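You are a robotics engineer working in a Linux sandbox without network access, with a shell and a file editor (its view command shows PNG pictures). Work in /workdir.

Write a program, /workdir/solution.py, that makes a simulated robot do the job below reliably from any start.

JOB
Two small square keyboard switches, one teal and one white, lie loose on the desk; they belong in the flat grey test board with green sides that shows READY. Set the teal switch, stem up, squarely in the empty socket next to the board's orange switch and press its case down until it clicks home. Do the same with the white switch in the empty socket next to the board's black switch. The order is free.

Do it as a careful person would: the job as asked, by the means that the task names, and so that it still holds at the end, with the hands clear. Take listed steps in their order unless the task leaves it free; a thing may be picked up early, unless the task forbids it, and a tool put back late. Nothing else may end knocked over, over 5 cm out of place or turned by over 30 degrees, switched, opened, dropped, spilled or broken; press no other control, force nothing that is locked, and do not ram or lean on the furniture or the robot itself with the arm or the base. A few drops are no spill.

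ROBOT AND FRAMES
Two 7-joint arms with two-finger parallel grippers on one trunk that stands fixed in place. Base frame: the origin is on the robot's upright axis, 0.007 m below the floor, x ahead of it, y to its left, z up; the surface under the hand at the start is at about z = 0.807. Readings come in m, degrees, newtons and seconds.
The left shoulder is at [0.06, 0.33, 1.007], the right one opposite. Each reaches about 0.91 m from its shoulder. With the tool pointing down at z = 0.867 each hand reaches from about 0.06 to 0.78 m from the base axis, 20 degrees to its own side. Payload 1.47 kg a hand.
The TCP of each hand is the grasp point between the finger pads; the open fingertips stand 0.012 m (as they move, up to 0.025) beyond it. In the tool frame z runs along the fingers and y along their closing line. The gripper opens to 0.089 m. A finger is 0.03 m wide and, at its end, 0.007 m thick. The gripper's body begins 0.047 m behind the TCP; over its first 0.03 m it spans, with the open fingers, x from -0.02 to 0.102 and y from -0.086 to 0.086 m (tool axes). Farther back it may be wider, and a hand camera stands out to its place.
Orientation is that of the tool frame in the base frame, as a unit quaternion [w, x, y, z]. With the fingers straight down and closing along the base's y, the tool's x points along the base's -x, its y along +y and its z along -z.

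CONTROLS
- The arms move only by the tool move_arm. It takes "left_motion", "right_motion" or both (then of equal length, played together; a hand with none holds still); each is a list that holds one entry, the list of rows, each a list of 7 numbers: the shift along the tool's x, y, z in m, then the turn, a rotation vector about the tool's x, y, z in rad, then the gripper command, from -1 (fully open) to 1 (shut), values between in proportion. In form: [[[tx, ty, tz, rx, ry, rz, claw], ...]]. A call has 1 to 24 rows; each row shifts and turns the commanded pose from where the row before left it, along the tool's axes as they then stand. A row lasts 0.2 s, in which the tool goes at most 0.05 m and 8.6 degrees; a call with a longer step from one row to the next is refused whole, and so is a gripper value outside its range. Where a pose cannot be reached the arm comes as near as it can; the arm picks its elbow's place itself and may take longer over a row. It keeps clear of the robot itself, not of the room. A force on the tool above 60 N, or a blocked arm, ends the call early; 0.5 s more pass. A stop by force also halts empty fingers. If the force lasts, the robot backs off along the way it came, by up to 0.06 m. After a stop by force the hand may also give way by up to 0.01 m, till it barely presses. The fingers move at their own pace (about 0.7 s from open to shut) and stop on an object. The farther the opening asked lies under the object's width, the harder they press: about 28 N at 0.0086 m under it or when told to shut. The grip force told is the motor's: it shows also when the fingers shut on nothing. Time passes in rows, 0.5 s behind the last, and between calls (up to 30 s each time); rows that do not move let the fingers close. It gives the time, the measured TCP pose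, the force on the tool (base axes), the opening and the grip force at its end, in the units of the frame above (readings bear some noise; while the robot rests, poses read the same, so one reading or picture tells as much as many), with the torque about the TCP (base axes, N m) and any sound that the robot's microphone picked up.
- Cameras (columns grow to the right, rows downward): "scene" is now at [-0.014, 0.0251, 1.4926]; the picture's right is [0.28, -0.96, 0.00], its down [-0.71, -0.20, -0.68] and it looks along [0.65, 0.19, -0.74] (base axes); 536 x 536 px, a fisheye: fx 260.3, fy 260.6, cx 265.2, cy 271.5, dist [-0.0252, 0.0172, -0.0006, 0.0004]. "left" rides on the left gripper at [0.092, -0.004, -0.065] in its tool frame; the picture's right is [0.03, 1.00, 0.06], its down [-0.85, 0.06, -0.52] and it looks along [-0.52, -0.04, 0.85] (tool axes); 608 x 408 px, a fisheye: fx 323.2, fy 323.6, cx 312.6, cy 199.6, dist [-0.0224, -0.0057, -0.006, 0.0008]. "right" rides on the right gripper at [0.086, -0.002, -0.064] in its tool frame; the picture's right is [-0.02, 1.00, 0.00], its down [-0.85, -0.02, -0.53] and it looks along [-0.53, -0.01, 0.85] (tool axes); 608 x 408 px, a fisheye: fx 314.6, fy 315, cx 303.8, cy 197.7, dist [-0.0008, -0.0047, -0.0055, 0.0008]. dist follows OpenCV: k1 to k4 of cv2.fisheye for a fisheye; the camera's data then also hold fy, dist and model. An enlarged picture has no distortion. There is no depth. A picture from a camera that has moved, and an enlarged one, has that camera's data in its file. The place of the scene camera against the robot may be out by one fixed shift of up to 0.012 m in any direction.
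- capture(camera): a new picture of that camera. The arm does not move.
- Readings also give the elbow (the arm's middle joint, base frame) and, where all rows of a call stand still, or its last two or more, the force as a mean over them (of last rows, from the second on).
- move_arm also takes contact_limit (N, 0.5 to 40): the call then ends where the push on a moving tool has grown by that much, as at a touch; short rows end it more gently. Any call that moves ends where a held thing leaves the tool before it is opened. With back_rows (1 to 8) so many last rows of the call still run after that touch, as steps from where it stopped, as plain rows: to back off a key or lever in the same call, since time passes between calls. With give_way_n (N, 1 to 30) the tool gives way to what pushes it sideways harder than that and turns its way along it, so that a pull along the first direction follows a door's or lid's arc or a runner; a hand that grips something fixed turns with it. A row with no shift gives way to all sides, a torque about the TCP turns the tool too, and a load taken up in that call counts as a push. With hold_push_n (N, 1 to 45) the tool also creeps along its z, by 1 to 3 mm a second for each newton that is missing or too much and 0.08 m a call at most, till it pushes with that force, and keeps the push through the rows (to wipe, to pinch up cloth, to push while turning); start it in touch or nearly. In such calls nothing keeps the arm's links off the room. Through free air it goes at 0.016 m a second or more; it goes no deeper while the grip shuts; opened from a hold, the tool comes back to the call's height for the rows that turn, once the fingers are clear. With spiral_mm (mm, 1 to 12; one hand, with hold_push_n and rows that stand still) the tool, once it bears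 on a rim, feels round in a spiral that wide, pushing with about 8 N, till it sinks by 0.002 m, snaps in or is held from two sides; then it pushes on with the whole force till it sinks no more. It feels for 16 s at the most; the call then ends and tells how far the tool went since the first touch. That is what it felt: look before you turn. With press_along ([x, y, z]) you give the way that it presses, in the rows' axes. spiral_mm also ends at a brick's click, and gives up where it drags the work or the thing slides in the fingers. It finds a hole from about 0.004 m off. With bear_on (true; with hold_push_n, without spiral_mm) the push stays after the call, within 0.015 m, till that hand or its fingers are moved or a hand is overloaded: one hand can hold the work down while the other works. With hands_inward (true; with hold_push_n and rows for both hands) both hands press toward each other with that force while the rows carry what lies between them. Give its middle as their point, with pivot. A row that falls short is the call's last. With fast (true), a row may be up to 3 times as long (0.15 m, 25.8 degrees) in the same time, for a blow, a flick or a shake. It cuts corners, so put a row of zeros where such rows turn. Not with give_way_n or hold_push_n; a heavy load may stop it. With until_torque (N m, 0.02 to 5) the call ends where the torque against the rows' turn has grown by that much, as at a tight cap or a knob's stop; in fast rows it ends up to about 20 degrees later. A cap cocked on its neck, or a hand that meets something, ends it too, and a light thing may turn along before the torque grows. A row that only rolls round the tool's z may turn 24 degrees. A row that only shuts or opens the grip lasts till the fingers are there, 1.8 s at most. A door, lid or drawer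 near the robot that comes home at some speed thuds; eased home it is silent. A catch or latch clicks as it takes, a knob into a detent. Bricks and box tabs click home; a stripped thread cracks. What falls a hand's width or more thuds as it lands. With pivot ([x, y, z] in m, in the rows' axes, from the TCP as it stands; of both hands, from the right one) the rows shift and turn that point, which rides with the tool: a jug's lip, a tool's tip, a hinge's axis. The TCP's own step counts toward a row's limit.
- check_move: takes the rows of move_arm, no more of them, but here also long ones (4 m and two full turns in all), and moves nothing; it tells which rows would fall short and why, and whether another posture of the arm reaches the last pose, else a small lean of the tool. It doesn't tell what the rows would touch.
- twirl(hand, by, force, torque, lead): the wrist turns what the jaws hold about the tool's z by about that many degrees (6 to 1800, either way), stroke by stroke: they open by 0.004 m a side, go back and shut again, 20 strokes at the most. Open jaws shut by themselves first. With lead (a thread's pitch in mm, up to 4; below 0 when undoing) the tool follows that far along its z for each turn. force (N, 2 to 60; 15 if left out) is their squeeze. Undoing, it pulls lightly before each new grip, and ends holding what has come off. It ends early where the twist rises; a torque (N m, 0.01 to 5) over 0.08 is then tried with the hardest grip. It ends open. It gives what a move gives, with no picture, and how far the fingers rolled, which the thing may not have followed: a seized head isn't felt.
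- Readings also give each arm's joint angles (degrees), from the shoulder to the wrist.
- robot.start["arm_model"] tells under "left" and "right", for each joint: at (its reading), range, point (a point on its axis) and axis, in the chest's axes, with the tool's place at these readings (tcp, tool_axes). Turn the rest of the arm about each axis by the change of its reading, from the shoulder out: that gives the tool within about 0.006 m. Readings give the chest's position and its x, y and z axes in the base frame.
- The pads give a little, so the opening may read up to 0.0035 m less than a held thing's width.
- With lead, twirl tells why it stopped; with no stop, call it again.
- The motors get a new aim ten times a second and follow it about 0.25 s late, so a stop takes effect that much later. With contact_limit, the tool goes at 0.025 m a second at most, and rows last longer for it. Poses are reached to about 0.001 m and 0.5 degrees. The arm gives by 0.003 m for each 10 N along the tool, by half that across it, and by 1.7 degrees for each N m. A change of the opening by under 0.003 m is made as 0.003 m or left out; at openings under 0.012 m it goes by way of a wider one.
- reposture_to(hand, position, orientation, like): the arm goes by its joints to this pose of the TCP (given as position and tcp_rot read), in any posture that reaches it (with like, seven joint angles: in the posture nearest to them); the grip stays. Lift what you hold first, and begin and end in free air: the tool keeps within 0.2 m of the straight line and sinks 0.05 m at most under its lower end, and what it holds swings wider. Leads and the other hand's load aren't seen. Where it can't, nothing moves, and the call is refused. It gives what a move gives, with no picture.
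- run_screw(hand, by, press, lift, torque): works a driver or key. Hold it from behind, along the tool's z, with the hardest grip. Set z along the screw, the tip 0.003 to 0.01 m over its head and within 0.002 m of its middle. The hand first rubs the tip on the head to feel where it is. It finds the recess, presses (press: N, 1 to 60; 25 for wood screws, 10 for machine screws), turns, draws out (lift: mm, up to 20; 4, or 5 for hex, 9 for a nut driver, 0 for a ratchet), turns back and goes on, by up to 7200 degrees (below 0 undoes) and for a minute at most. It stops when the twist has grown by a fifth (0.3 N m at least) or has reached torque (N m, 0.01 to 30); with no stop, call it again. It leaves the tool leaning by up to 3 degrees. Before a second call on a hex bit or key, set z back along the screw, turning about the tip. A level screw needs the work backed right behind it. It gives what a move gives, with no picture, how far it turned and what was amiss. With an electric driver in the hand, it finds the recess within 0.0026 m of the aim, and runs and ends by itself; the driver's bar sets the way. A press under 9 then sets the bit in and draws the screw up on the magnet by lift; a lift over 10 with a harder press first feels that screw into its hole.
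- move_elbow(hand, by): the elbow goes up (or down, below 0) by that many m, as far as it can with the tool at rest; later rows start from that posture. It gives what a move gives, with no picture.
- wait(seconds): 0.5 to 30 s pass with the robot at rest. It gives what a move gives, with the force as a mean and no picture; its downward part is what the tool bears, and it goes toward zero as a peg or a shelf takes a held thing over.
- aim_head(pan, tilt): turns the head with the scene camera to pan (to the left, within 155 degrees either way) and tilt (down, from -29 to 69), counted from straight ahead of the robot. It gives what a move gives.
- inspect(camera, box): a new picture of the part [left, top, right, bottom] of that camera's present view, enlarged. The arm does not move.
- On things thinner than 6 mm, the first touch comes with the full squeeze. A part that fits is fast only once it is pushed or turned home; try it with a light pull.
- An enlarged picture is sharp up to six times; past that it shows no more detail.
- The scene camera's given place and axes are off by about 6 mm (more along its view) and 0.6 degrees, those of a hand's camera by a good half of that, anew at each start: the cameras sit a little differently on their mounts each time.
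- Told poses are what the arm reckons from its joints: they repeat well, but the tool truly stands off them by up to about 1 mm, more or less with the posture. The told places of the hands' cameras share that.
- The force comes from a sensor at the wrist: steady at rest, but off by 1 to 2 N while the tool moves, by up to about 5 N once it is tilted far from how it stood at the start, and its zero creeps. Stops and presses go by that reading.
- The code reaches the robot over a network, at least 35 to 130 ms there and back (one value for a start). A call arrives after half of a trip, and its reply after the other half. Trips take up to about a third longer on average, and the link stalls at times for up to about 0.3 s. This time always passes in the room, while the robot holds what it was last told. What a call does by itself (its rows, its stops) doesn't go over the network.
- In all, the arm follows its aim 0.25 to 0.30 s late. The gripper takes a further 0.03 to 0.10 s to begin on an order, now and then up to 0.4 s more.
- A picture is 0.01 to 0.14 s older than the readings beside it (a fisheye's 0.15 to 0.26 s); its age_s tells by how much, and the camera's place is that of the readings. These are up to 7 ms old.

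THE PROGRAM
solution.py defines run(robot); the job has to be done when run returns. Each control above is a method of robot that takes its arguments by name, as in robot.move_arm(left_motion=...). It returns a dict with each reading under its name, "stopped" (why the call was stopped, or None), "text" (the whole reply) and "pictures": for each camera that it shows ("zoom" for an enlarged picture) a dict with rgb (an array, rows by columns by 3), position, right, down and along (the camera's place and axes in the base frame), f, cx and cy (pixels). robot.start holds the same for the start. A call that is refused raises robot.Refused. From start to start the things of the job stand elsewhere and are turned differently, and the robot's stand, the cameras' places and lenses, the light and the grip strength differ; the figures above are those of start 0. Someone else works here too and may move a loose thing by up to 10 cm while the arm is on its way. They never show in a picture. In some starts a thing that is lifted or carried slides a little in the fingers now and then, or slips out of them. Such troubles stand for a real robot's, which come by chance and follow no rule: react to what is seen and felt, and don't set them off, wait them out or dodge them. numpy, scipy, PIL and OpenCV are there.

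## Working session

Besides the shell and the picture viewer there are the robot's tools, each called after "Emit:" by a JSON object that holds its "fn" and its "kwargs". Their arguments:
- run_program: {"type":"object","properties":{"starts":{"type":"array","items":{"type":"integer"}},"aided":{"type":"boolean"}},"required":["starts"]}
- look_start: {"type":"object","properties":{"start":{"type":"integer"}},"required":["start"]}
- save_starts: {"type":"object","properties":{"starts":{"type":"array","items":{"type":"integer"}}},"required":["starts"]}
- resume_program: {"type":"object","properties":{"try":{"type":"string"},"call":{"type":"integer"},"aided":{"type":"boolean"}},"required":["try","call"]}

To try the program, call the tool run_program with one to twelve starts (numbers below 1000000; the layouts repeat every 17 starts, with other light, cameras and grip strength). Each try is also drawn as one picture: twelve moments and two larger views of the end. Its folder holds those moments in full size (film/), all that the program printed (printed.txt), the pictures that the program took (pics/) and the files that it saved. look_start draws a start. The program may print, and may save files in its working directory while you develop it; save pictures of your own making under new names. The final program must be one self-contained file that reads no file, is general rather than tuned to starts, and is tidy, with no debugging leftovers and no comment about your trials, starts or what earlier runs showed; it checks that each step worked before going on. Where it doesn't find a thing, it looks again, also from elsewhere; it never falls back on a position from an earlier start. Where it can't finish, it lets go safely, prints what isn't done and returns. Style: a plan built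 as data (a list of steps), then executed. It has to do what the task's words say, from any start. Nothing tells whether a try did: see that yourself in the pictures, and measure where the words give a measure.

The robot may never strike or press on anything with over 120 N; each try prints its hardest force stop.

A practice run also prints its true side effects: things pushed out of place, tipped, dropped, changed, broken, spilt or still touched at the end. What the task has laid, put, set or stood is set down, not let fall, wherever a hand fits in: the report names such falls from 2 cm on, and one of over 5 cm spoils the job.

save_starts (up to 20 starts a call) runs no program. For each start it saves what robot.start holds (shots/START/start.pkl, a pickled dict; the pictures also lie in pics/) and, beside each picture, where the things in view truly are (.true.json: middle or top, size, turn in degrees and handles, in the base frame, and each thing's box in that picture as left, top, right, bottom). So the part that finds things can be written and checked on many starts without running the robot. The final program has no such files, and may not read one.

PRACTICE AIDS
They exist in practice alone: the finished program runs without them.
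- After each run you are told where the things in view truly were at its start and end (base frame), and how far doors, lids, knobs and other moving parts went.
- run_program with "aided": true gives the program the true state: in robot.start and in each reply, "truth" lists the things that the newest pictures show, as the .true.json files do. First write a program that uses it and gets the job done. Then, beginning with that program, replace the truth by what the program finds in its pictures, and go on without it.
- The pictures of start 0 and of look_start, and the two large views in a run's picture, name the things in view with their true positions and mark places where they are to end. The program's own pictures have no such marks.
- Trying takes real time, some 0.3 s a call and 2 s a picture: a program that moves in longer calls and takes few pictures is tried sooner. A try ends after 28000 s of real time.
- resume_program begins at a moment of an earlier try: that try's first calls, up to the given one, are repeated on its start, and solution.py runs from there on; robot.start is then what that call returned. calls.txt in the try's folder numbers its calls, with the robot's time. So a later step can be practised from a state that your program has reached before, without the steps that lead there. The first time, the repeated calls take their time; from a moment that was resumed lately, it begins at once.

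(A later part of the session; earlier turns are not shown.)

Emit:
{"fn": "run_program", "kwargs": {"starts": [111,112,113,114,115,116,117,118,119,120,121,122]}}

```text
start 111: the program ran to its end; ended at 133 s after 82 calls; force stops 0; side effects: none; picture: runs/028_start111/film.png
truly, at the start (base frame, m): hot-swap board middle [0.492, 0.014, 0.804], turned -8.0 degrees; hot-swap board test button middle [0.548, -0.019, 0.816], slid to -0.0 (shut 0.0, open 0.002); hot-swap switch middle [0.474, 0.031, 0.819], turned -8.0 degrees; hot-swap switch middle [0.514, 0.026, 0.819], turned -8.0 degrees; hot-swap switch middle [0.478, 0.094, 0.802], turned -87.0 degrees; hot-swap switch middle [0.577, 0.109, 0.802], turned -85.0 degrees; desk up button middle [0.292, -0.104, 0.731], slid to -0.0 (shut 0.0, open 0.002); desk down button middle [0.291, -0.133, 0.731], slid to -0.0 (shut 0.0, open 0.002); desk sitting height button middle [0.291, -0.162, 0.731], slid to -0.0 (shut 0.0, open 0.002); desk standing height button middle [0.291, -0.191, 0.731], slid to -0.0 (shut 0.0, open 0.002); mouse middle [0.623, 0.32, 0.817], turned -102.0 degrees; computer glass door middle [0.552, -0.45, 0.919], turned to 0.0 degrees (shut 0.0, open 100.0); desk keyboard second control key middle [0.614, 0.467, 0.824], slid to -0.0 (shut 0.0, open 0.004); keycap box middle [0.842, -0.071, 0.848], turned -138.0 degrees; desk keyboard menu key middle [0.614, 0.49, 0.824], slid to -0.0 (shut 0.0, open 0.004); desk keyboard second shift key middle [0.633, 0.481, 0.823], slid to -0.0 (shut 0.0, open 0.004)
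truly, at the end (base frame, m): hot-swap board middle [0.493, 0.014, 0.804], turned -8.0 degrees; computer glass door middle [0.552, -0.45, 0.919], turned to 0.0 degrees (shut 0.0, open 100.0); desk standing height button middle [0.291, -0.191, 0.731], slid to -0.0 (shut 0.0, open 0.002); desk sitting height button middle [0.291, -0.162, 0.731], slid to -0.0 (shut 0.0, open 0.002); desk down button middle [0.291, -0.133, 0.731], slid to -0.0 (shut 0.0, open 0.002); desk up button middle [0.292, -0.104, 0.731], slid to -0.0 (shut 0.0, open 0.002); hot-swap switch middle [0.436, 0.038, 0.819], turned -98.0 degrees; mouse middle [0.623, 0.32, 0.817], turned -102.0 degrees; hot-swap switch middle [0.475, 0.032, 0.819], turned -8.0 degrees; desk keyboard second control key middle [0.614, 0.467, 0.824], slid to -0.0 (shut 0.0, open 0.004); wrist rest middle [0.509, 0.594, 0.806], turned -88.0 degrees; desk keyboard menu key middle [0.614, 0.49, 0.824], slid to -0.0 (shut 0.0, open 0.004)
truly, parts that move: hot-swap board test button slides from 0 (shut) to 2 (open) mm: -0 at the start, -0 to -0 on the way, -0 at the end; desk up button slides from 0 (shut) to 2 (open) mm: -0 at the start, -0 to -0 on the way, -0 at the end; desk down button slides from 0 (shut) to 2 (open) mm: -0 at the start, -0 to -0 on the way, -0 at the end; desk sitting height button slides from 0 (shut) to 2 (open) mm: -0 at the start, -0 to -0 on the way, -0 at the end; desk standing height button slides from 0 (shut) to 2 (open) mm: -0 at the start, -0 to -0 on the way, -0 at the end; computer glass door turns from 0 (shut) to 100 (open) degrees: 0 at the start, 0 to 0 on the way, 0 at the end; desk keyboard second control key slides from 0 (shut) to 4 (open) mm: -0 at the start, -0 to -0 on the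 way, -0 at the end; desk keyboard menu key slides from 0 (shut) to 4 (open) mm: -0 at the start, -0 to -0 on the way, -0 at the end
Done: seating the teal switch next to the orange one.
Done: seating the white switch next to the black one.

start 112: the program ran to its end; ended at 111 s after 84 calls; force stops 0; side effects: none; picture: runs/028_start112/film.png
truly, at the start (base frame, m): hot-swap board middle [0.4, -0.049, 0.814], turned 119.0 degrees; hot-swap switch middle [0.396, -0.074, 0.829], turned 119.0 degrees; hot-swap switch middle [0.377, -0.039, 0.829], turned 119.0 degrees; hot-swap board test button middle [0.393, 0.016, 0.826], slid to -0.0 (shut 0.0, open 0.002); hot-swap switch middle [0.45, 0.149, 0.812], turned -83.0 degrees; hot-swap switch middle [0.544, 0.151, 0.812], turned -85.0 degrees; mouse middle [0.6, 0.364, 0.827], turned -101.0 degrees; desk up button middle [0.283, -0.07, 0.741], slid to -0.0 (shut 0.0, open 0.002); desk down button middle [0.284, -0.099, 0.741], slid to -0.0 (shut 0.0, open 0.002); desk sitting height button middle [0.284, -0.128, 0.741], slid to -0.0 (shut 0.0, open 0.002); desk standing height button middle [0.285, -0.157, 0.741], slid to -0.0 (shut 0.0, open 0.002); computer glass door middle [0.554, -0.408, 0.929], turned to 0.0 degrees (shut 0.0, open 100.0); desk keyboard second control key middle [0.587, 0.511, 0.834], slid to -0.0 (shut 0.0, open 0.004); desk keyboard menu key middle [0.585, 0.534, 0.834], slid to -0.0 (shut 0.0, open 0.004); monitor power button middle [0.829, 0.289, 1.016], slid to -0.0 (shut 0.0, open 0.002); desk keyboard second shift key middle [0.605, 0.526, 0.833], slid to -0.0 (shut 0.0, open 0.004)
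truly, at the end (base frame, m): hot-swap board middle [0.4, -0.049, 0.814], turned 119.0 degrees; computer glass door middle [0.554, -0.408, 0.929], turned to 0.0 degrees (shut 0.0, open 100.0); computer power button middle [0.56, -0.549, 1.064], slid to -0.0 (shut 0.0, open 0.002); hot-swap switch middle [0.415, -0.109, 0.829], turned -62.0 degrees; hot-swap switch middle [0.396, -0.074, 0.829], turned 119.0 degrees; desk standing height button middle [0.285, -0.157, 0.741], slid to -0.0 (shut 0.0, open 0.002); desk sitting height button middle [0.284, -0.128, 0.741], slid to -0.0 (shut 0.0, open 0.002); hot-swap switch middle [0.377, -0.039, 0.829], turned 119.0 degrees; desk down button middle [0.284, -0.099, 0.741], slid to -0.0 (shut 0.0, open 0.002); mouse middle [0.6, 0.364, 0.827], turned -101.0 degrees; hot-swap board test button middle [0.393, 0.016, 0.826], slid to -0.0 (shut 0.0, open 0.002); hot-swap switch middle [0.358, -0.003, 0.829], turned -61.0 degrees; desk up button middle [0.283, -0.07, 0.741], slid to -0.0 (shut 0.0, open 0.002); desk keyboard second control key middle [0.587, 0.511, 0.834], slid to -0.0 (shut 0.0, open 0.004); desk keyboard menu key middle [0.585, 0.534, 0.834], slid to -0.0 (shut 0.0, open 0.004); wrist rest middle [0.477, 0.635, 0.816], turned -87.0 degrees
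truly, parts that move: hot-swap board test button slides from 0 (shut) to 2 (open) mm: -0 at the start, -0 to -0 on the way, -0 at the end; desk up button slides from 0 (shut) to 2 (open) mm: -0 at the start, -0 to -0 on the way, -0 at the end; desk down button slides from 0 (shut) to 2 (open) mm: -0 at the start, -0 to -0 on the way, -0 at the end; desk sitting height button slides from 0 (shut) to 2 (open) mm: -0 at the start, -0 to -0 on the way, -0 at the end; desk standing height button slides from 0 (shut) to 2 (open) mm: -0 at the start, -0 to -0 on the way, -0 at the end; computer glass door turns from 0 (shut) to 100 (open) degrees: 0 at the start, 0 to 0 on the way, 0 at the end; desk keyboard second control key slides from 0 (shut) to 4 (open) mm: -0 at the start, -0 to -0 on the way, -0 at the end; desk keyboard menu key slides from 0 (shut) to 4 (open) mm: -0 at the start, -0 to -0 on the way, -0 at the end
Done: seating the teal switch next to the orange one.
Done: seating the white switch next to the black one.

start 113: the program ran to its end; ended at 362 s after 254 calls; force stops 0; side effects: none; picture: runs/028_start113/film.png
truly, at the start (base frame, m): hot-swap board middle [0.42, -0.128, 0.805], turned -1.0 degrees; hot-swap switch middle [0.44, -0.114, 0.819], turned -1.0 degrees; hot-swap board test button middle [0.479, -0.155, 0.817], slid to -0.0 (shut 0.0, open 0.002); hot-swap switch middle [0.4, -0.113, 0.819], turned -1.0 degrees; hot-swap switch middle [0.462, 0.107, 0.803], turned -83.0 degrees; hot-swap switch middle [0.546, 0.104, 0.803], turned -84.0 degrees; mouse middle [0.602, 0.324, 0.818], turned -100.0 degrees; mouse scroll wheel middle [0.63, 0.312, 0.825], turned to 0.0 degrees (shut 0.0, open 360.0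); computer glass door middle [0.56, -0.449, 0.92], turned to 0.0 degrees (shut 0.0, open 100.0); desk keyboard second control key middle [0.588, 0.47, 0.824], slid to -0.0 (shut 0.0, open 0.004); desk keyboard menu key middle [0.586, 0.494, 0.824], slid to -0.0 (shut 0.0, open 0.004); desk keyboard second shift key middle [0.606, 0.485, 0.824], slid to -0.0 (shut 0.0, open 0.004); mini radio tuning dial middle [0.846, 0.146, 1.006], turned to 0.0 degrees (shut 0.0, open 270.0); desk keyboard enter key middle [0.625, 0.482, 0.824], slid to -0.0 (shut 0.0, open 0.004); desk keyboard backslash key middle [0.644, 0.476, 0.824], slid to -0.0 (shut 0.0, open 0.004); desk keyboard function key middle [0.585, 0.517, 0.824], slid to -0.0 (shut 0.0, open 0.004)
truly, at the end (base frame, m): hot-swap board middle [0.425, -0.131, 0.805], turned 0.0 degrees; computer glass door middle [0.56, -0.449, 0.92], turned to 0.0 degrees (shut 0.0, open 100.0); hot-swap switch middle [0.365, -0.116, 0.82], turned -91.0 degrees; hot-swap switch middle [0.405, -0.116, 0.82], turned 0.0 degrees; desk standing height button middle [0.29, -0.2, 0.732], slid to -0.0 (shut 0.0, open 0.002); hot-swap board test button middle [0.485, -0.156, 0.817], slid to -0.0 (shut 0.0, open 0.002); hot-swap switch middle [0.445, -0.116, 0.82], turned 0.0 degrees; desk sitting height button middle [0.289, -0.171, 0.732], slid to -0.0 (shut 0.0, open 0.002); desk down button middle [0.288, -0.142, 0.732], slid to -0.0 (shut 0.0, open 0.002); hot-swap switch middle [0.485, -0.116, 0.82], turned -89.0 degrees; desk up button middle [0.287, -0.113, 0.732], slid to -0.0 (shut 0.0, open 0.002); mouse middle [0.602, 0.324, 0.818], turned -100.0 degrees; desk keyboard second control key middle [0.588, 0.47, 0.825], slid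 to -0.0 (shut 0.0, open 0.004); wrist rest middle [0.477, 0.593, 0.807], turned -86.0 degrees; desk keyboard menu key middle [0.586, 0.494, 0.825], slid to -0.0 (shut 0.0, open 0.004); desk keyboard function key middle [0.585, 0.517, 0.825], slid to -0.0 (shut 0.0, open 0.004)
truly, parts that move: hot-swap board test button slides from 0 (shut) to 2 (open) mm: -0 at the start, -0 to -0 on the way, -0 at the end; mouse scroll wheel turns from 0 (shut) to 360 (open) degrees: 0 at the start, 0 to 0 on the way, 0 at the end; computer glass door turns from 0 (shut) to 100 (open) degrees: 0 at the start, 0 to 0 on the way, 0 at the end; desk keyboard second control key slides from 0 (shut) to 4 (open) mm: -0 at the start, -0 to -0 on the way, -0 at the end; desk keyboard menu key slides from 0 (shut) to 4 (open) mm: -0 at the start, -0 to -0 on the way, -0 at the end; desk keyboard second shift key slides from 0 (shut) to 4 (open) mm: -0 at the start, -0 to -0 on the way, -0 at the end; mini radio tuning dial turns from 0 (shut) to 270 (open) degrees: 0 at the start, 0 to 0 on the way, 0 at the end; desk keyboard enter key slides from 0 (shut) to 4 (open) mm: -0 at the start, -0 to -0 on the way, -0 at the end
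Could not set the teal switch in its socket: it slipped out of the fingers
Could not set the teal switch in its socket: it slipped out of the fingers
Could not set the teal switch in its socket: it slipped out of the fingers
Could not set the white switch in its socket: it slipped out of the fingers
Done: seating the teal switch next to the orange one.
Done: seating the white switch next to the black one.

start 114: the program ran to its end; ended at 100 s after 78 calls; force stops 0; side effects: none; picture: runs/028_start114/film.png
truly, at the start (base frame, m): hot-swap board middle [0.464, -0.083, 0.816], turned 147.0 degrees; hot-swap switch middle [0.439, 0.067, 0.814], turned -94.0 degrees; hot-swap switch middle [0.517, 0.07, 0.814], turned -96.0 degrees; mouse middle [0.592, 0.281, 0.829], turned -105.0 degrees; hot-swap board test button middle [0.427, -0.029, 0.828], slid to -0.0 (shut 0.0, open 0.002); hot-swap switch middle [0.439, -0.085, 0.83], turned 147.0 degrees; hot-swap switch middle [0.473, -0.106, 0.83], turned 147.0 degrees; desk keyboard second control key middle [0.591, 0.428, 0.835], slid to -0.0 (shut 0.0, open 0.004); desk keyboard menu key middle [0.592, 0.452, 0.835], slid to -0.0 (shut 0.0, open 0.004); desk keyboard second shift key middle [0.61, 0.442, 0.835], slid to -0.0 (shut 0.0, open 0.004); desk keyboard enter key middle [0.629, 0.437, 0.835], slid to -0.0 (shut 0.0, open 0.004); desk keyboard backslash key middle [0.648, 0.429, 0.835], slid to -0.0 (shut 0.0, open 0.004); desk keyboard function key middle [0.592, 0.476, 0.835], slid to -0.0 (shut 0.0, open 0.004); desk up button middle [0.239, -0.125, 0.743], slid to -0.0 (shut 0.0, open 0.002); desk down button middle [0.238, -0.154, 0.743], slid to -0.0 (shut 0.0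, open 0.002); desk sitting height button middle [0.236, -0.183, 0.743], slid to -0.0 (shut 0.0, open 0.002)
truly, at the end (base frame, m): hot-swap board middle [0.464, -0.083, 0.816], turned 147.0 degrees; computer glass door middle [0.482, -0.484, 0.931], turned to 0.0 degrees (shut 0.0, open 100.0); computer power button middle [0.476, -0.626, 1.066], slid to -0.0 (shut 0.0, open 0.002); desk standing height button middle [0.234, -0.212, 0.743], slid to -0.0 (shut 0.0, open 0.002); desk sitting height button middle [0.236, -0.183, 0.743], slid to -0.0 (shut 0.0, open 0.002); desk down button middle [0.238, -0.154, 0.743], slid to -0.0 (shut 0.0, open 0.002); hot-swap switch middle [0.439, -0.085, 0.831], turned 147.0 degrees; hot-swap switch middle [0.473, -0.106, 0.831], turned 147.0 degrees; hot-swap switch middle [0.406, -0.063, 0.831], turned -33.0 degrees; hot-swap switch middle [0.506, -0.128, 0.831], turned -34.0 degrees; desk up button middle [0.239, -0.125, 0.743], slid to -0.0 (shut 0.0, open 0.002); mouse middle [0.592, 0.281, 0.829], turned -105.0 degrees; desk keyboard second control key middle [0.591, 0.428, 0.835], slid to -0.0 (shut 0.0, open 0.004); wrist rest middle [0.492, 0.561, 0.818], turned -91.0 degrees; desk keyboard menu key middle [0.592, 0.452, 0.835], slid to -0.0 (shut 0.0, open 0.004); hot-swap board test button middle [0.428, -0.029, 0.828], slid to -0.0 (shut 0.0, open 0.002)
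truly, parts that move: hot-swap board test button slides from 0 (shut) to 2 (open) mm: -0 at the start, -0 to -0 on the way, -0 at the end; desk keyboard second control key slides from 0 (shut) to 4 (open) mm: -0 at the start, -0 to -0 on the way, -0 at the end; desk keyboard menu key slides from 0 (shut) to 4 (open) mm: -0 at the start, -0 to -0 on the way, -0 at the end; desk keyboard second shift key slides from 0 (shut) to 4 (open) mm: -0 at the start, -0 to -0 on the way, -0 at the end; desk keyboard enter key slides from 0 (shut) to 4 (open) mm: -0 at the start, -0 to -0 on the way, -0 at the end; desk keyboard backslash key slides from 0 (shut) to 4 (open) mm: -0 at the start, -0 to -0 on the way, -0 at the end; desk keyboard function key slides from 0 (shut) to 4 (open) mm: -0 at the start, -0 to -0 on the way, -0 at the end; desk up button slides from 0 (shut) to 2 (open) mm: -0 at the start, -0 to -0 on the way, -0 at the end
Done: seating the teal switch next to the orange one.
Done: seating the white switch next to the black one.

start 115: the program ran to its end; ended at 307 s after 114 calls; force stops 0; side effects: none; picture: runs/028_start115/film.png
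truly, at the start (base frame, m): hot-swap board middle [0.546, -0.118, 0.81], turned 55.0 degrees; hot-swap switch middle [0.522, -0.126, 0.825], turned 55.0 degrees; hot-swap switch middle [0.545, -0.093, 0.825], turned 55.0 degrees; hot-swap board test button middle [0.6, -0.083, 0.822], slid to -0.0 (shut 0.0, open 0.002); desk down button middle [0.467, -0.143, 0.737], slid to -0.0 (shut 0.0, open 0.002); desk sitting height button middle [0.468, -0.172, 0.737], slid to -0.0 (shut 0.0, open 0.002); desk up button middle [0.466, -0.114, 0.737], slid to -0.0 (shut 0.0, open 0.002); desk standing height button middle [0.469, -0.201, 0.737], slid to -0.0 (shut 0.0, open 0.002); hot-swap switch middle [0.626, 0.092, 0.808], turned -88.0 degrees; computer glass door middle [0.739, -0.45, 0.925], turned to 0.0 degrees (shut 0.0, open 100.0); hot-swap switch middle [0.742, 0.097, 0.808], turned -84.0 degrees
truly, at the end (base frame, m): hot-swap board middle [0.548, -0.119, 0.81], turned 56.0 degrees; hot-swap switch middle [0.502, -0.16, 0.825], turned -34.0 degrees; hot-swap switch middle [0.524, -0.127, 0.825], turned 56.0 degrees; desk down button middle [0.467, -0.143, 0.737], slid to -0.0 (shut 0.0, open 0.002); hot-swap switch middle [0.546, -0.094, 0.825], turned 56.0 degrees; desk up button middle [0.466, -0.114, 0.737], slid to -0.0 (shut 0.0, open 0.002)
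truly, parts that move: hot-swap board test button slides from 0 (shut) to 2 (open) mm: -0 at the start, -0 to -0 on the way, -0 at the end; desk down button slides from 0 (shut) to 2 (open) mm: -0 at the start, -0 to -0 on the way, -0 at the end; desk sitting height button slides from 0 (shut) to 2 (open) mm: -0 at the start, -0 to -0 on the way, -0 at the end; desk up button slides from 0 (shut) to 2 (open) mm: -0 at the start, -0 to -0 on the way, -0 at the end; desk standing height button slides from 0 (shut) to 2 (open) mm: -0 at the start, -0 to -0 on the way, -0 at the end; computer glass door turns from 0 (shut) to 100 (open) degrees: 0 at the start, 0 to 0 on the way, 0 at the end; desk keyboard second control key slides from 0 (shut) to 4 (open) mm: -0 at the start, -0 to -0 on the way, -0 at the end; desk keyboard backslash key slides from 0 (shut) to 4 (open) mm: -0 at the start, -0 to -0 on the way, -0 at the end
Done: seating the teal switch next to the orange one.
Done: seating the white switch next to the black one.

start 116: the program ran to its end; ended at 193 s after 102 calls; force stops 0; side effects: none; picture: runs/028_start116/film.png
truly, at the start (base frame, m): hot-swap board middle [0.622, -0.092, 0.817], turned 74.0 degrees; hot-swap switch middle [0.602, -0.107, 0.832], turned 74.0 degrees; hot-swap switch middle [0.613, -0.069, 0.832], turned 74.0 degrees; desk standing height button middle [0.397, -0.164, 0.744], slid to -0.0 (shut 0.0, open 0.002); desk sitting height button middle [0.4, -0.135, 0.744], slid to -0.0 (shut 0.0, open 0.002); desk down button middle [0.402, -0.107, 0.744], slid to -0.0 (shut 0.0, open 0.002); desk up button middle [0.405, -0.078, 0.744], slid to -0.0 (shut 0.0, open 0.002); computer glass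 door middle [0.636, -0.444, 0.932], turned to 0.0 degrees (shut 0.0, open 100.0); hot-swap switch middle [0.606, 0.109, 0.815], turned -98.0 degrees; hot-swap switch middle [0.7, 0.09, 0.815], turned -96.0 degrees
truly, at the end (base frame, m): hot-swap board middle [0.625, -0.094, 0.818], turned 72.0 degrees; desk standing height button middle [0.397, -0.164, 0.745], slid to -0.0 (shut 0.0, open 0.002); computer glass door middle [0.636, -0.444, 0.932], turned to 0.0 degrees (shut 0.0, open 100.0); desk sitting height button middle [0.4, -0.135, 0.745], slid to -0.0 (shut 0.0, open 0.002); desk down button middle [0.402, -0.107, 0.745], slid to -0.0 (shut 0.0, open 0.002); desk up button middle [0.405, -0.078, 0.745], slid to -0.0 (shut 0.0, open 0.002); hot-swap switch middle [0.593, -0.147, 0.832], turned -108.0 degrees
truly, parts that move: desk standing height button slides from 0 (shut) to 2 (open) mm: -0 at the start, -0 to -0 on the way, -0 at the end; desk sitting height button slides from 0 (shut) to 2 (open) mm: -0 at the start, -0 to -0 on the way, -0 at the end; desk down button slides from 0 (shut) to 2 (open) mm: -0 at the start, -0 to -0 on the way, -0 at the end; desk up button slides from 0 (shut) to 2 (open) mm: -0 at the start, -0 to -0 on the way, -0 at the end; computer glass door turns from 0 (shut) to 100 (open) degrees: 0 at the start, 0 to 0 on the way, 0 at the end; hot-swap board test button slides from 0 (shut) to 2 (open) mm: -0 at the start, -0 to -0 on the way, -0 at the end; mouse scroll wheel turns from 0 (shut) to 360 (open) degrees: 0 at the start, 0 to 0 on the way, 0 at the end; desk keyboard second control key slides from 0 (shut) to 4 (open) mm: -0 at the start, -0 to -0 on the way, -0 at the end
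Done: seating the teal switch next to the orange one.
Done: seating the white switch next to the black one.

start 117: the program ran to its end; ended at 107 s after 81 calls; force stops 0; side effects: none; picture: runs/028_start117/film.png
truly, at the start (base frame, m): hot-swap board middle [0.433, -0.04, 0.805], turned 53.0 degrees; hot-swap switch middle [0.409, -0.047, 0.82], turned 53.0 degrees; hot-swap switch middle [0.434, -0.015, 0.82], turned 53.0 degrees; hot-swap board test button middle [0.49, -0.007, 0.817], slid to -0.0 (shut 0.0, open 0.002); hot-swap switch middle [0.451, 0.137, 0.803], turned -92.0 degrees; hot-swap switch middle [0.542, 0.135, 0.803], turned -80.0 degrees; desk down button middle [0.285, -0.112, 0.732], slid to -0.0 (shut 0.0, open 0.002); mouse middle [0.581, 0.365, 0.818], turned -98.0 degrees; mouse scroll wheel middle [0.61, 0.354, 0.825], turned to 0.0 degrees (shut 0.0, open 360.0); computer glass door middle [0.569, -0.408, 0.92], turned to 0.0 degrees (shut 0.0, open 100.0); desk keyboard second control key middle [0.561, 0.511, 0.825], slid to -0.0 (shut 0.0, open 0.004); desk keyboard menu key middle [0.558, 0.534, 0.825], slid to -0.0 (shut 0.0, open 0.004); desk keyboard second shift key middle [0.578, 0.527, 0.824], slid to -0.0 (shut 0.0, open 0.004); desk keyboard enter key middle [0.598, 0.524, 0.824], slid to -0.0 (shut 0.0, open 0.004); desk keyboard backslash key middle [0.617, 0.519, 0.824], slid to -0.0 (shut 0.0, open 0.004); desk keyboard function key middle [0.556, 0.558, 0.825], slid to -0.0 (shut 0.0, open 0.004)
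truly, at the end (base frame, m): hot-swap board middle [0.434, -0.04, 0.805], turned 53.0 degrees; computer glass door middle [0.569, -0.408, 0.92], turned to 0.0 degrees (shut 0.0, open 100.0); computer power button middle [0.581, -0.55, 1.055], slid to -0.0 (shut 0.0, open 0.002); hot-swap switch middle [0.386, -0.078, 0.82], turned -37.0 degrees; desk standing height button middle [0.289, -0.17, 0.732], slid to -0.0 (shut 0.0, open 0.002); desk sitting height button middle [0.287, -0.141, 0.732], slid to -0.0 (shut 0.0, open 0.002); mouse middle [0.581, 0.365, 0.818], turned -98.0 degrees; hot-swap switch middle [0.41, -0.047, 0.82], turned 53.0 degrees; desk down button middle [0.285, -0.112, 0.732], slid to -0.0 (shut 0.0, open 0.002); desk keyboard second control key middle [0.561, 0.511, 0.825], slid to -0.0 (shut 0.0, open 0.004); desk up button middle [0.283, -0.083, 0.732], slid to -0.0 (shut 0.0, open 0.002); desk keyboard menu key middle [0.558, 0.534, 0.825], slid to -0.0 (shut 0.0, open 0.004); wrist rest middle [0.446, 0.63, 0.807], turned -84.0 degrees; hot-swap switch middle [0.434, -0.015, 0.82], turned 53.0 degrees; desk keyboard second shift key middle [0.578, 0.527, 0.824], slid to -0.0 (shut 0.0, open 0.004); desk keyboard function key middle [0.556, 0.558, 0.825], slid to -0.0 (shut 0.0, open 0.004)
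truly, parts that move: hot-swap board test button slides from 0 (shut) to 2 (open) mm: -0 at the start, -0 to -0 on the way, -0 at the end; desk down button slides from 0 (shut) to 2 (open) mm: -0 at the start, -0 to -0 on the way, -0 at the end; mouse scroll wheel turns from 0 (shut) to 360 (open) degrees: 0 at the start, 0 to 0 on the way, 0 at the end; computer glass door turns from 0 (shut) to 100 (open) degrees: 0 at the start, 0 to 0 on the way, 0 at the end; desk keyboard second control key slides from 0 (shut) to 4 (open) mm: -0 at the start, -0 to -0 on the way, -0 at the end; desk keyboard menu key slides from 0 (shut) to 4 (open) mm: -0 at the start, -0 to -0 on the way, -0 at the end; desk keyboard second shift key slides from 0 (shut) to 4 (open) mm: -0 at the start, -0 to -0 on the way, -0 at the end; desk keyboard enter key slides from 0 (shut) to 4 (open) mm: -0 at the start, -0 to -0 on the way, -0 at the end
Done: seating the teal switch next to the orange one.
Done: seating the white switch next to the black one.

start 118: the program ran to its end; ended at 130 s after 103 calls; force stops 0; side effects: none; picture: runs/028_start118/film.png
truly, at the start (base frame, m): hot-swap board middle [0.492, 0.002, 0.808], turned 55.0 degrees; mouse middle [0.552, 0.425, 0.821], turned -95.0 degrees; hot-swap switch middle [0.469, -0.006, 0.823], turned 55.0 degrees; desk keyboard second control key middle [0.525, 0.569, 0.827], slid to -0.0 (shut 0.0, open 0.004); hot-swap switch middle [0.492, 0.027, 0.823], turned 55.0 degrees; desk keyboard second shift key middle [0.542, 0.586, 0.827], slid to -0.0 (shut 0.0, open 0.004); desk keyboard menu key middle [0.522, 0.593, 0.827], slid to -0.0 (shut 0.0, open 0.004); desk keyboard enter key middle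 [0.561, 0.584, 0.827], slid to -0.0 (shut 0.0, open 0.004); desk keyboard backslash key middle [0.581, 0.58, 0.827], slid to -0.0 (shut 0.0, open 0.004); hot-swap switch middle [0.527, 0.186, 0.806], turned -78.0 degrees; desk keyboard function key middle [0.518, 0.616, 0.827], slid to -0.0 (shut 0.0, open 0.004); hot-swap switch middle [0.414, 0.183, 0.806], turned -86.0 degrees; hot-swap board test button middle [0.547, 0.036, 0.82], slid to -0.0 (shut 0.0, open 0.002); desk keyboard backspace key middle [0.599, 0.588, 0.828], slid to -0.0 (shut 0.0, open 0.004); desk keyboard close-bracket key middle [0.578, 0.604, 0.827], slid to -0.0 (shut 0.0, open 0.004); desk keyboard slash key middle [0.536, 0.621, 0.827], slid to -0.0 (shut 0.0, open 0.004)
truly, at the end (base frame, m): hot-swap board middle [0.493, 0.002, 0.808], turned 55.0 degrees; computer glass door middle [0.575, -0.348, 0.923], turned to 0.0 degrees (shut 0.0, open 100.0); computer power button middle [0.593, -0.489, 1.058], slid to -0.0 (shut 0.0, open 0.002); mouse middle [0.552, 0.425, 0.821], turned -95.0 degrees; desk standing height button middle [0.284, -0.123, 0.735], slid to -0.0 (shut 0.0, open 0.002); desk sitting height button middle [0.281, -0.094, 0.735], slid to -0.0 (shut 0.0, open 0.002); hot-swap switch middle [0.446, -0.038, 0.823], turned -35.0 degrees; desk keyboard second control key middle [0.525, 0.569, 0.827], slid to -0.0 (shut 0.0, open 0.004); desk down button middle [0.278, -0.065, 0.735], slid to -0.0 (shut 0.0, open 0.002); desk keyboard menu key middle [0.522, 0.593, 0.827], slid to -0.0 (shut 0.0, open 0.004); hot-swap switch middle [0.515, 0.06, 0.823], turned -35.0 degrees; desk keyboard second shift key middle [0.542, 0.586, 0.827], slid to -0.0 (shut 0.0, open 0.004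); desk keyboard function key middle [0.518, 0.616, 0.827], slid to -0.0 (shut 0.0, open 0.004)
truly, parts that move: desk keyboard second control key slides from 0 (shut) to 4 (open) mm: -0 at the start, -0 to -0 on the way, -0 at the end; desk keyboard second shift key slides from 0 (shut) to 4 (open) mm: -0 at the start, -0 to -0 on the way, -0 at the end; desk keyboard menu key slides from 0 (shut) to 4 (open) mm: -0 at the start, -0 to -0 on the way, -0 at the end; desk keyboard enter key slides from 0 (shut) to 4 (open) mm: -0 at the start, -0 to -0 on the way, -0 at the end; desk keyboard backslash key slides from 0 (shut) to 4 (open) mm: -0 at the start, -0 to -0 on the way, -0 at the end; desk keyboard function key slides from 0 (shut) to 4 (open) mm: -0 at the start, -0 to -0 on the way, -0 at the end; hot-swap board test button slides from 0 (shut) to 2 (open) mm: -0 at the start, -0 to -0 on the way, -0 at the end; desk keyboard backspace key slides from 0 (shut) to 4 (open) mm: -0 at the start, -0 to -0 on the way, -0 at the end
Could not set the teal switch in its socket: it slipped out of the fingers
Done: seating the teal switch next to the orange one.
Done: seating the white switch next to the black one.

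start 119: the program ran to its end; ended at 143 s after 99 calls; force stops 0; side effects: none; picture: runs/028_start119/film.png
truly, at the start (base frame, m): 
truly, at the end (base frame, m): hot-swap board middle [0.33, 0.012, 0.817], turned 130.0 degrees; computer glass door middle [0.563, -0.368, 0.932], turned to 0.0 degrees (shut 0.0, open 100.0); hot-swap board test button middle [0.311, 0.075, 0.829], slid to -0.0 (shut 0.0, open 0.002); mouse middle [0.534, 0.405, 0.83], turned -95.0 degrees; hot-swap switch middle [0.28, 0.049, 0.832], turned -50.0 degrees; desk standing height button middle [0.271, -0.145, 0.744], slid to -0.0 (shut 0.0, open 0.002); hot-swap switch middle [0.356, -0.043, 0.832], turned -50.0 degrees; desk sitting height button middle [0.267, -0.116, 0.744], slid to -0.0 (shut 0.0, open 0.002); desk keyboard second control key middle [0.507, 0.549, 0.836], slid to -0.0 (shut 0.0, open 0.004); hot-swap switch middle [0.305, 0.018, 0.832], turned 130.0 degrees; hot-swap switch middle [0.331, -0.013, 0.832], turned 130.0 degrees; desk keyboard menu key middle [0.503, 0.573, 0.836], slid to -0.0 (shut 0.0, open 0.004); desk down button middle [0.264, -0.087, 0.744], slid to -0.0 (shut 0.0, open 0.002); desk keyboard second shift key middle [0.523, 0.566, 0.836], slid to -0.0 (shut 0.0, open 0.004); desk keyboard function key middle [0.499, 0.596, 0.836], slid to -0.0 (shut 0.0, open 0.004); desk keyboard enter key middle [0.543, 0.564, 0.836], slid to -0.0 (shut 0.0, open 0.004)
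truly, parts that move: computer glass door turns from 0 (shut) to 100 (open) degrees: 0 at the start, 0 to 0 on the way, 0 at the end; hot-swap board test button slides from 0 (shut) to 2 (open) mm: -0 at the start, -0 to -0 on the way, -0 at the end; mouse scroll wheel turns from 0 (shut) to 360 (open) degrees: 0 at the start, 0 to 0 on the way, 0 at the end; desk keyboard second control key slides from 0 (shut) to 4 (open) mm: -0 at the start, -0 to -0 on the way, -0 at the end; desk keyboard menu key slides from 0 (shut) to 4 (open) mm: -0 at the start, -0 to -0 on the way, -0 at the end; desk keyboard second shift key slides from 0 (shut) to 4 (open) mm: -0 at the start, -0 to -0 on the way, -0 at the end; desk keyboard enter key slides from 0 (shut) to 4 (open) mm: -0 at the start, -0 to -0 on the way, -0 at the end; desk keyboard backslash key slides from 0 (shut) to 4 (open) mm: -0 at the start, -0 to -0 on the way, -0 at the end
Done: seating the teal switch next to the orange one.
Done: seating the white switch next to the black one.

start 120: the program ran to its end; ended at 124 s after 92 calls; force stops 0; side effects: none; picture: runs/028_start120/film.png
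truly, at the start (base frame, m): hot-swap board middle [0.431, -0.06, 0.805], turned -71.0 degrees; hot-swap board test button middle [0.427, -0.125, 0.817], slid to -0.0 (shut 0.0, open 0.002); hot-swap switch middle [0.452, -0.074, 0.82], turned -71.0 degrees; hot-swap switch middle [0.526, 0.121, 0.803], turned -90.0 degrees; hot-swap switch middle [0.439, -0.036, 0.82], turned -71.0 degrees; mouse middle [0.661, 0.351, 0.818], turned -97.0 degrees; hot-swap switch middle [0.636, 0.139, 0.803], turned -82.0 degrees; desk sitting height button middle [0.378, -0.161, 0.732], slid to -0.0 (shut 0.0, open 0.002); desk down button middle [0.376, -0.132, 0.732], slid to -0.0 (shut 0.0, open 0.002); desk standing height button middle [0.381, -0.19, 0.732], slid to -0.0 (shut 0.0, open 0.002); desk up button middle [0.373, -0.103, 0.732], slid to -0.0 (shut 0.0, open 0.002); desk keyboard second control key middle [0.638, 0.496, 0.825], slid to -0.0 (shut 0.0, open 0.004); desk keyboard menu key middle [0.635, 0.52, 0.825], slid to -0.0 (shut 0.0, open 0.004); desk keyboard second shift key middle [0.655, 0.513, 0.824], slid to -0.0 (shut 0.0, open 0.004); desk keyboard function key middle [0.632, 0.544, 0.825], slid to -0.0 (shut 0.0, open 0.004); desk keyboard enter key middle [0.674, 0.511, 0.824], slid to -0.0 (shut 0.0, open 0.004)
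truly, at the end (base frame, m): hot-swap board middle [0.432, -0.06, 0.805], turned -71.0 degrees; hot-swap board test button middle [0.427, -0.125, 0.817], slid to -0.0 (shut 0.0, open 0.002); desk standing height button middle [0.381, -0.19, 0.732], slid to -0.0 (shut 0.0, open 0.002); hot-swap switch middle [0.465, -0.112, 0.82], turned -72.0 degrees; desk sitting height button middle [0.378, -0.161, 0.732], slid to -0.0 (shut 0.0, open 0.002); hot-swap switch middle [0.453, -0.074, 0.82], turned -71.0 degrees; desk up button middle [0.373, -0.103, 0.732], slid to -0.0 (shut 0.0, open 0.002); hot-swap switch middle [0.44, -0.036, 0.82], turned -71.0 degrees; computer glass door middle [0.666, -0.422, 0.92], turned to 0.0 degrees (shut 0.0, open 100.0); hot-swap switch middle [0.427, 0.002, 0.82], turned -71.0 degrees
truly, parts that move: hot-swap board test button slides from 0 (shut) to 2 (open) mm: -0 at the start, -0 to -0 on the way, -0 at the end; desk sitting height button slides from 0 (shut) to 2 (open) mm: -0 at the start, -0 to -0 on the way, -0 at the end; desk down button slides from 0 (shut) to 2 (open) mm: -0 at the start, -0 to -0 on the way, -0 at the end; desk standing height button slides from 0 (shut) to 2 (open) mm: -0 at the start, -0 to -0 on the way, -0 at the end; desk up button slides from 0 (shut) to 2 (open) mm: -0 at the start, -0 to -0 on the way, -0 at the end; desk keyboard second control key slides from 0 (shut) to 4 (open) mm: -0 at the start, -0 to -0 on the way, -0 at the end; desk keyboard menu key slides from 0 (shut) to 4 (open) mm: -0 at the start, -0 to -0 on the way, -0 at the end; desk keyboard second shift key slides from 0 (shut) to 4 (open) mm: -0 at the start, -0 to -0 on the way, -0 at the end
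Done: seating the teal switch next to the orange one.
Done: seating the white switch next to the black one.

start 121: the program ran to its end; ended at 129 s after 84 calls; force stops 0; side effects: none; picture: runs/028_start121/film.png
truly, at the start (base frame, m): hot-swap board middle [0.321, 0.053, 0.801], turned -102.0 degrees; hot-swap switch middle [0.331, 0.03, 0.816], turned -102.0 degrees; hot-swap board test button middle [0.284, -0.001, 0.813], slid to -0.0 (shut 0.0, open 0.002); hot-swap switch middle [0.34, 0.069, 0.816], turned -102.0 degrees; hot-swap switch middle [0.428, 0.106, 0.799], turned -84.0 degrees; hot-swap switch middle [0.533, 0.123, 0.799], turned -83.0 degrees; mouse middle [0.555, 0.349, 0.814], turned -97.0 degrees; desk down button middle [0.27, -0.135, 0.728], slid to -0.0 (shut 0.0, open 0.002); desk keyboard second control key middle [0.531, 0.494, 0.821], slid to -0.0 (shut 0.0, open 0.004); desk sitting height button middle [0.273, -0.164, 0.728], slid to -0.0 (shut 0.0, open 0.002); desk standing height button middle [0.276, -0.193, 0.728], slid to -0.0 (shut 0.0, open 0.002); desk keyboard menu key middle [0.528, 0.518, 0.821], slid to -0.0 (shut 0.0, open 0.004); desk keyboard second shift key middle [0.548, 0.511, 0.821], slid to -0.0 (shut 0.0, open 0.004); desk keyboard enter key middle [0.568, 0.509, 0.82], slid to -0.0 (shut 0.0, open 0.004); desk keyboard backslash key middle [0.587, 0.504, 0.821], slid to -0.0 (shut 0.0, open 0.004); desk keyboard function key middle [0.525, 0.542, 0.821], slid to -0.0 (shut 0.0, open 0.004)
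truly, at the end (base frame, m): hot-swap board middle [0.322, 0.053, 0.801], turned -102.0 degrees; computer glass door middle [0.561, -0.424, 0.916], turned to 0.0 degrees (shut 0.0, open 100.0); hot-swap switch middle [0.349, 0.108, 0.816], turned -101.0 degrees; hot-swap switch middle [0.341, 0.069, 0.816], turned -102.0 degrees; mouse middle [0.555, 0.349, 0.814], turned -97.0 degrees; desk sitting height button middle [0.273, -0.164, 0.728], slid to -0.0 (shut 0.0, open 0.002); desk keyboard second control key middle [0.531, 0.494, 0.821], slid to -0.0 (shut 0.0, open 0.004); desk down button middle [0.27, -0.135, 0.728], slid to -0.0 (shut 0.0, open 0.002); hot-swap switch middle [0.333, 0.03, 0.816], turned -102.0 degrees; desk keyboard menu key middle [0.528, 0.518, 0.821], slid to -0.0 (shut 0.0, open 0.004); desk keyboard function key middle [0.525, 0.542, 0.821], slid to -0.0 (shut 0.0, open 0.004); desk keyboard second shift key middle [0.548, 0.511, 0.821], slid to -0.0 (shut 0.0, open 0.004); wrist rest middle [0.413, 0.611, 0.803], turned -83.0 degrees; desk up button middle [0.268, -0.106, 0.728], slid to -0.0 (shut 0.0, open 0.002); hot-swap switch middle [0.324, -0.009, 0.816], turned -103.0 degrees; hot-swap board test button middle [0.285, -0.001, 0.813], slid to -0.0 (shut 0.0, open 0.002)
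truly, parts that move: hot-swap board test button slides from 0 (shut) to 2 (open) mm: -0 at the start, -0 to -0 on the way, -0 at the end; desk down button slides from 0 (shut) to 2 (open) mm: -0 at the start, -0 to -0 on the way, -0 at the end; desk keyboard second control key slides from 0 (shut) to 4 (open) mm: -0 at the start, -0 to -0 on the way, -0 at the end; desk sitting height button slides from 0 (shut) to 2 (open) mm: -0 at the start, -0 to -0 on the way, -0 at the end; desk standing height button slides from 0 (shut) to 2 (open) mm: -0 at the start, -0 to -0 on the way, -0 at the end; desk keyboard menu key slides from 0 (shut) to 4 (open) mm: -0 at the start, -0 to -0 on the way, -0 at the end; desk keyboard second shift key slides from 0 (shut) to 4 (open) mm: -0 at the start, -0 to -0 on the way, -0 at the end; desk keyboard enter key slides from 0 (shut) to 4 (open) mm: -0 at the start, -0 to -0 on the way, -0 at the end
Done: seating the teal switch next to the orange one.
Done: seating the white switch next to the black one.

start 122: the program ran to its end; ended at 303 s after 177 calls; force stops 0; side effects: none; picture: runs/028_start122/film.png
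truly, at the start (base frame, m): hot-swap board middle [0.486, -0.031, 0.806], turned 105.0 degrees; hot-swap switch middle [0.476, -0.054, 0.821], turned 105.0 degrees; hot-swap switch middle [0.466, -0.015, 0.821], turned 105.0 degrees; hot-swap switch middle [0.44, 0.146, 0.805], turned -80.0 degrees; hot-swap board test button middle [0.494, 0.034, 0.818], slid to -0.0 (shut 0.0, open 0.002); hot-swap switch middle [0.55, 0.163, 0.805], turned -88.0 degrees; mouse middle [0.564, 0.395, 0.819], turned -95.0 degrees; desk sitting height button middle [0.294, -0.124, 0.733], slid to -0.0 (shut 0.0, open 0.002); desk down button middle [0.29, -0.095, 0.733], slid to -0.0 (shut 0.0, open 0.002); desk standing height button middle [0.297, -0.153, 0.733], slid to -0.0 (shut 0.0, open 0.002); desk up button middle [0.287, -0.066, 0.733], slid to -0.0 (shut 0.0, open 0.002); computer glass door middle [0.588, -0.378, 0.922], turned to 0.0 degrees (shut 0.0, open 100.0); desk keyboard second control key middle [0.537, 0.54, 0.826], slid to -0.0 (shut 0.0, open 0.004); monitor power button middle [0.798, 0.341, 1.008], slid to -0.0 (shut 0.0, open 0.002); mini radio tuning dial middle [0.822, 0.239, 1.007], turned to 0.0 degrees (shut 0.0, open 270.0); desk keyboard menu key middle [0.534, 0.563, 0.826], slid to -0.0 (shut 0.0, open 0.004)
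truly, at the end (base frame, m): hot-swap board middle [0.486, -0.031, 0.807], turned 104.0 degrees; computer glass door middle [0.588, -0.378, 0.922], turned to 0.0 degrees (shut 0.0, open 100.0); desk standing height button middle [0.297, -0.153, 0.734], slid to -0.0 (shut 0.0, open 0.002); mouse middle [0.564, 0.395, 0.819], turned -95.0 degrees; desk sitting height button middle [0.294, -0.124, 0.734], slid to -0.0 (shut 0.0, open 0.002); hot-swap switch middle [0.486, -0.093, 0.822], turned 104.0 degrees; desk keyboard second control key middle [0.537, 0.54, 0.826], slid to -0.0 (shut 0.0, open 0.004); desk down button middle [0.29, -0.095, 0.734], slid to -0.0 (shut 0.0, open 0.002); desk keyboard menu key middle [0.534, 0.563, 0.826], slid to -0.0 (shut 0.0, open 0.004); hot-swap switch middle [0.476, -0.054, 0.822], turned 104.0 degrees; desk up button middle [0.287, -0.066, 0.734], slid to -0.0 (shut 0.0, open 0.002); desk keyboard second shift key middle [0.554, 0.557, 0.826], slid to -0.0 (shut 0.0, open 0.004); hot-swap switch middle [0.457, 0.024, 0.822], turned -75.0 degrees; desk keyboard function key middle [0.53, 0.587, 0.826], slid to -0.0 (shut 0.0, open 0.004); wrist rest middle [0.417, 0.654, 0.808], turned -81.0 degrees; desk keyboard enter key middle [0.573, 0.555, 0.825], slid to -0.0 (shut 0.0, open 0.004)
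truly, parts that move: hot-swap board test button slides from 0 (shut) to 2 (open) mm: -0 at the start, -0 to -0 on the way, -0 at the end; desk sitting height button slides from 0 (shut) to 2 (open) mm: -0 at the start, -0 to -0 on the way, -0 at the end; desk down button slides from 0 (shut) to 2 (open) mm: -0 at the start, -0 to -0 on the way, -0 at the end; desk standing height button slides from 0 (shut) to 2 (open) mm: -0 at the start, -0 to -0 on the way, -0 at the end; desk up button slides from 0 (shut) to 2 (open) mm: -0 at the start, -0 to -0 on the way, -0 at the end; computer glass door turns from 0 (shut) to 100 (open) degrees: 0 at the start, 0 to 0 on the way, 0 at the end; desk keyboard second control key slides from 0 (shut) to 4 (open) mm: -0 at the start, -0 to -0 on the way, -0 at the end; monitor power button slides from 0 (shut) to 2 (open) mm: -0 at the start, -0 to -0 on the way, -0 at the end
Could not set the teal switch in its socket: it slipped out of the fingers
Done: seating the teal switch next to the orange one.
Done: seating the white switch next to the black one.
```

```bash
cd /workdir && cat dev/ends.py && python3 dev/ends.py 028 && for s in 115 116 119 120 122 113; do echo == $s; cat runs/028_start$s/printed.txt; done
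```

```text
import sys,glob,json,cv2,numpy as np
ims=[]
for D in sorted(glob.glob(f'runs/{sys.argv[1]}_*')):
    Z=sorted(glob.glob(D+'/pics/*_zoom.png'),key=lambda f:int(f.split('/')[-1].split('_')[0]))
    F=[json.load(open(z[:-4]+'.json')) for z in Z]
    f=[j.get('f',j.get('fx')) for j in F]; hz=[j['position'][2] for j in F]
    wide=[z for z,a,h in zip(Z,f,hz) if a<1500 and h>1.05]
    for z in (wide[-1],Z[-1]):
        im=cv2.resize(cv2.imread(z),(300,300),interpolation=cv2.INTER_AREA); cv2.putText(im,D.split('start')[1],(4,20),0,.7,(0,255,255),2); ims.append(im)
while len(ims)%6: ims.append(ims[0]*0)
cv2.imwrite('dev/a.png',np.vstack([np.hstack(ims[i:i+6]) for i in range(0,len(ims),6)]))
== 115
Done: seating the teal switch next to the orange one.
Done: seating the white switch next to the black one.
== 116
Done: seating the teal switch next to the orange one.
Done: seating the white switch next to the black one.
== 119
Done: seating the teal switch next to the orange one.
Done: seating the white switch next to the black one.
== 120
Done: seating the teal switch next to the orange one.
Done: seating the white switch next to the black one.
== 122
Could not set the teal switch in its socket: it slipped out of the fingers
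Done: seating the teal switch next to the orange one.
Done: seating the white switch next to the black one.
== 113
Could not set the teal switch in its socket: it slipped out of the fingers
Could not set the teal switch in its socket: it slipped out of the fingers
Could not set the teal switch in its socket: it slipped out of the fingers
Could not set the white switch in its socket: it slipped out of the fingers
Done: seating the teal switch next to the orange one.
Done: seating the white switch next to the black one.
```

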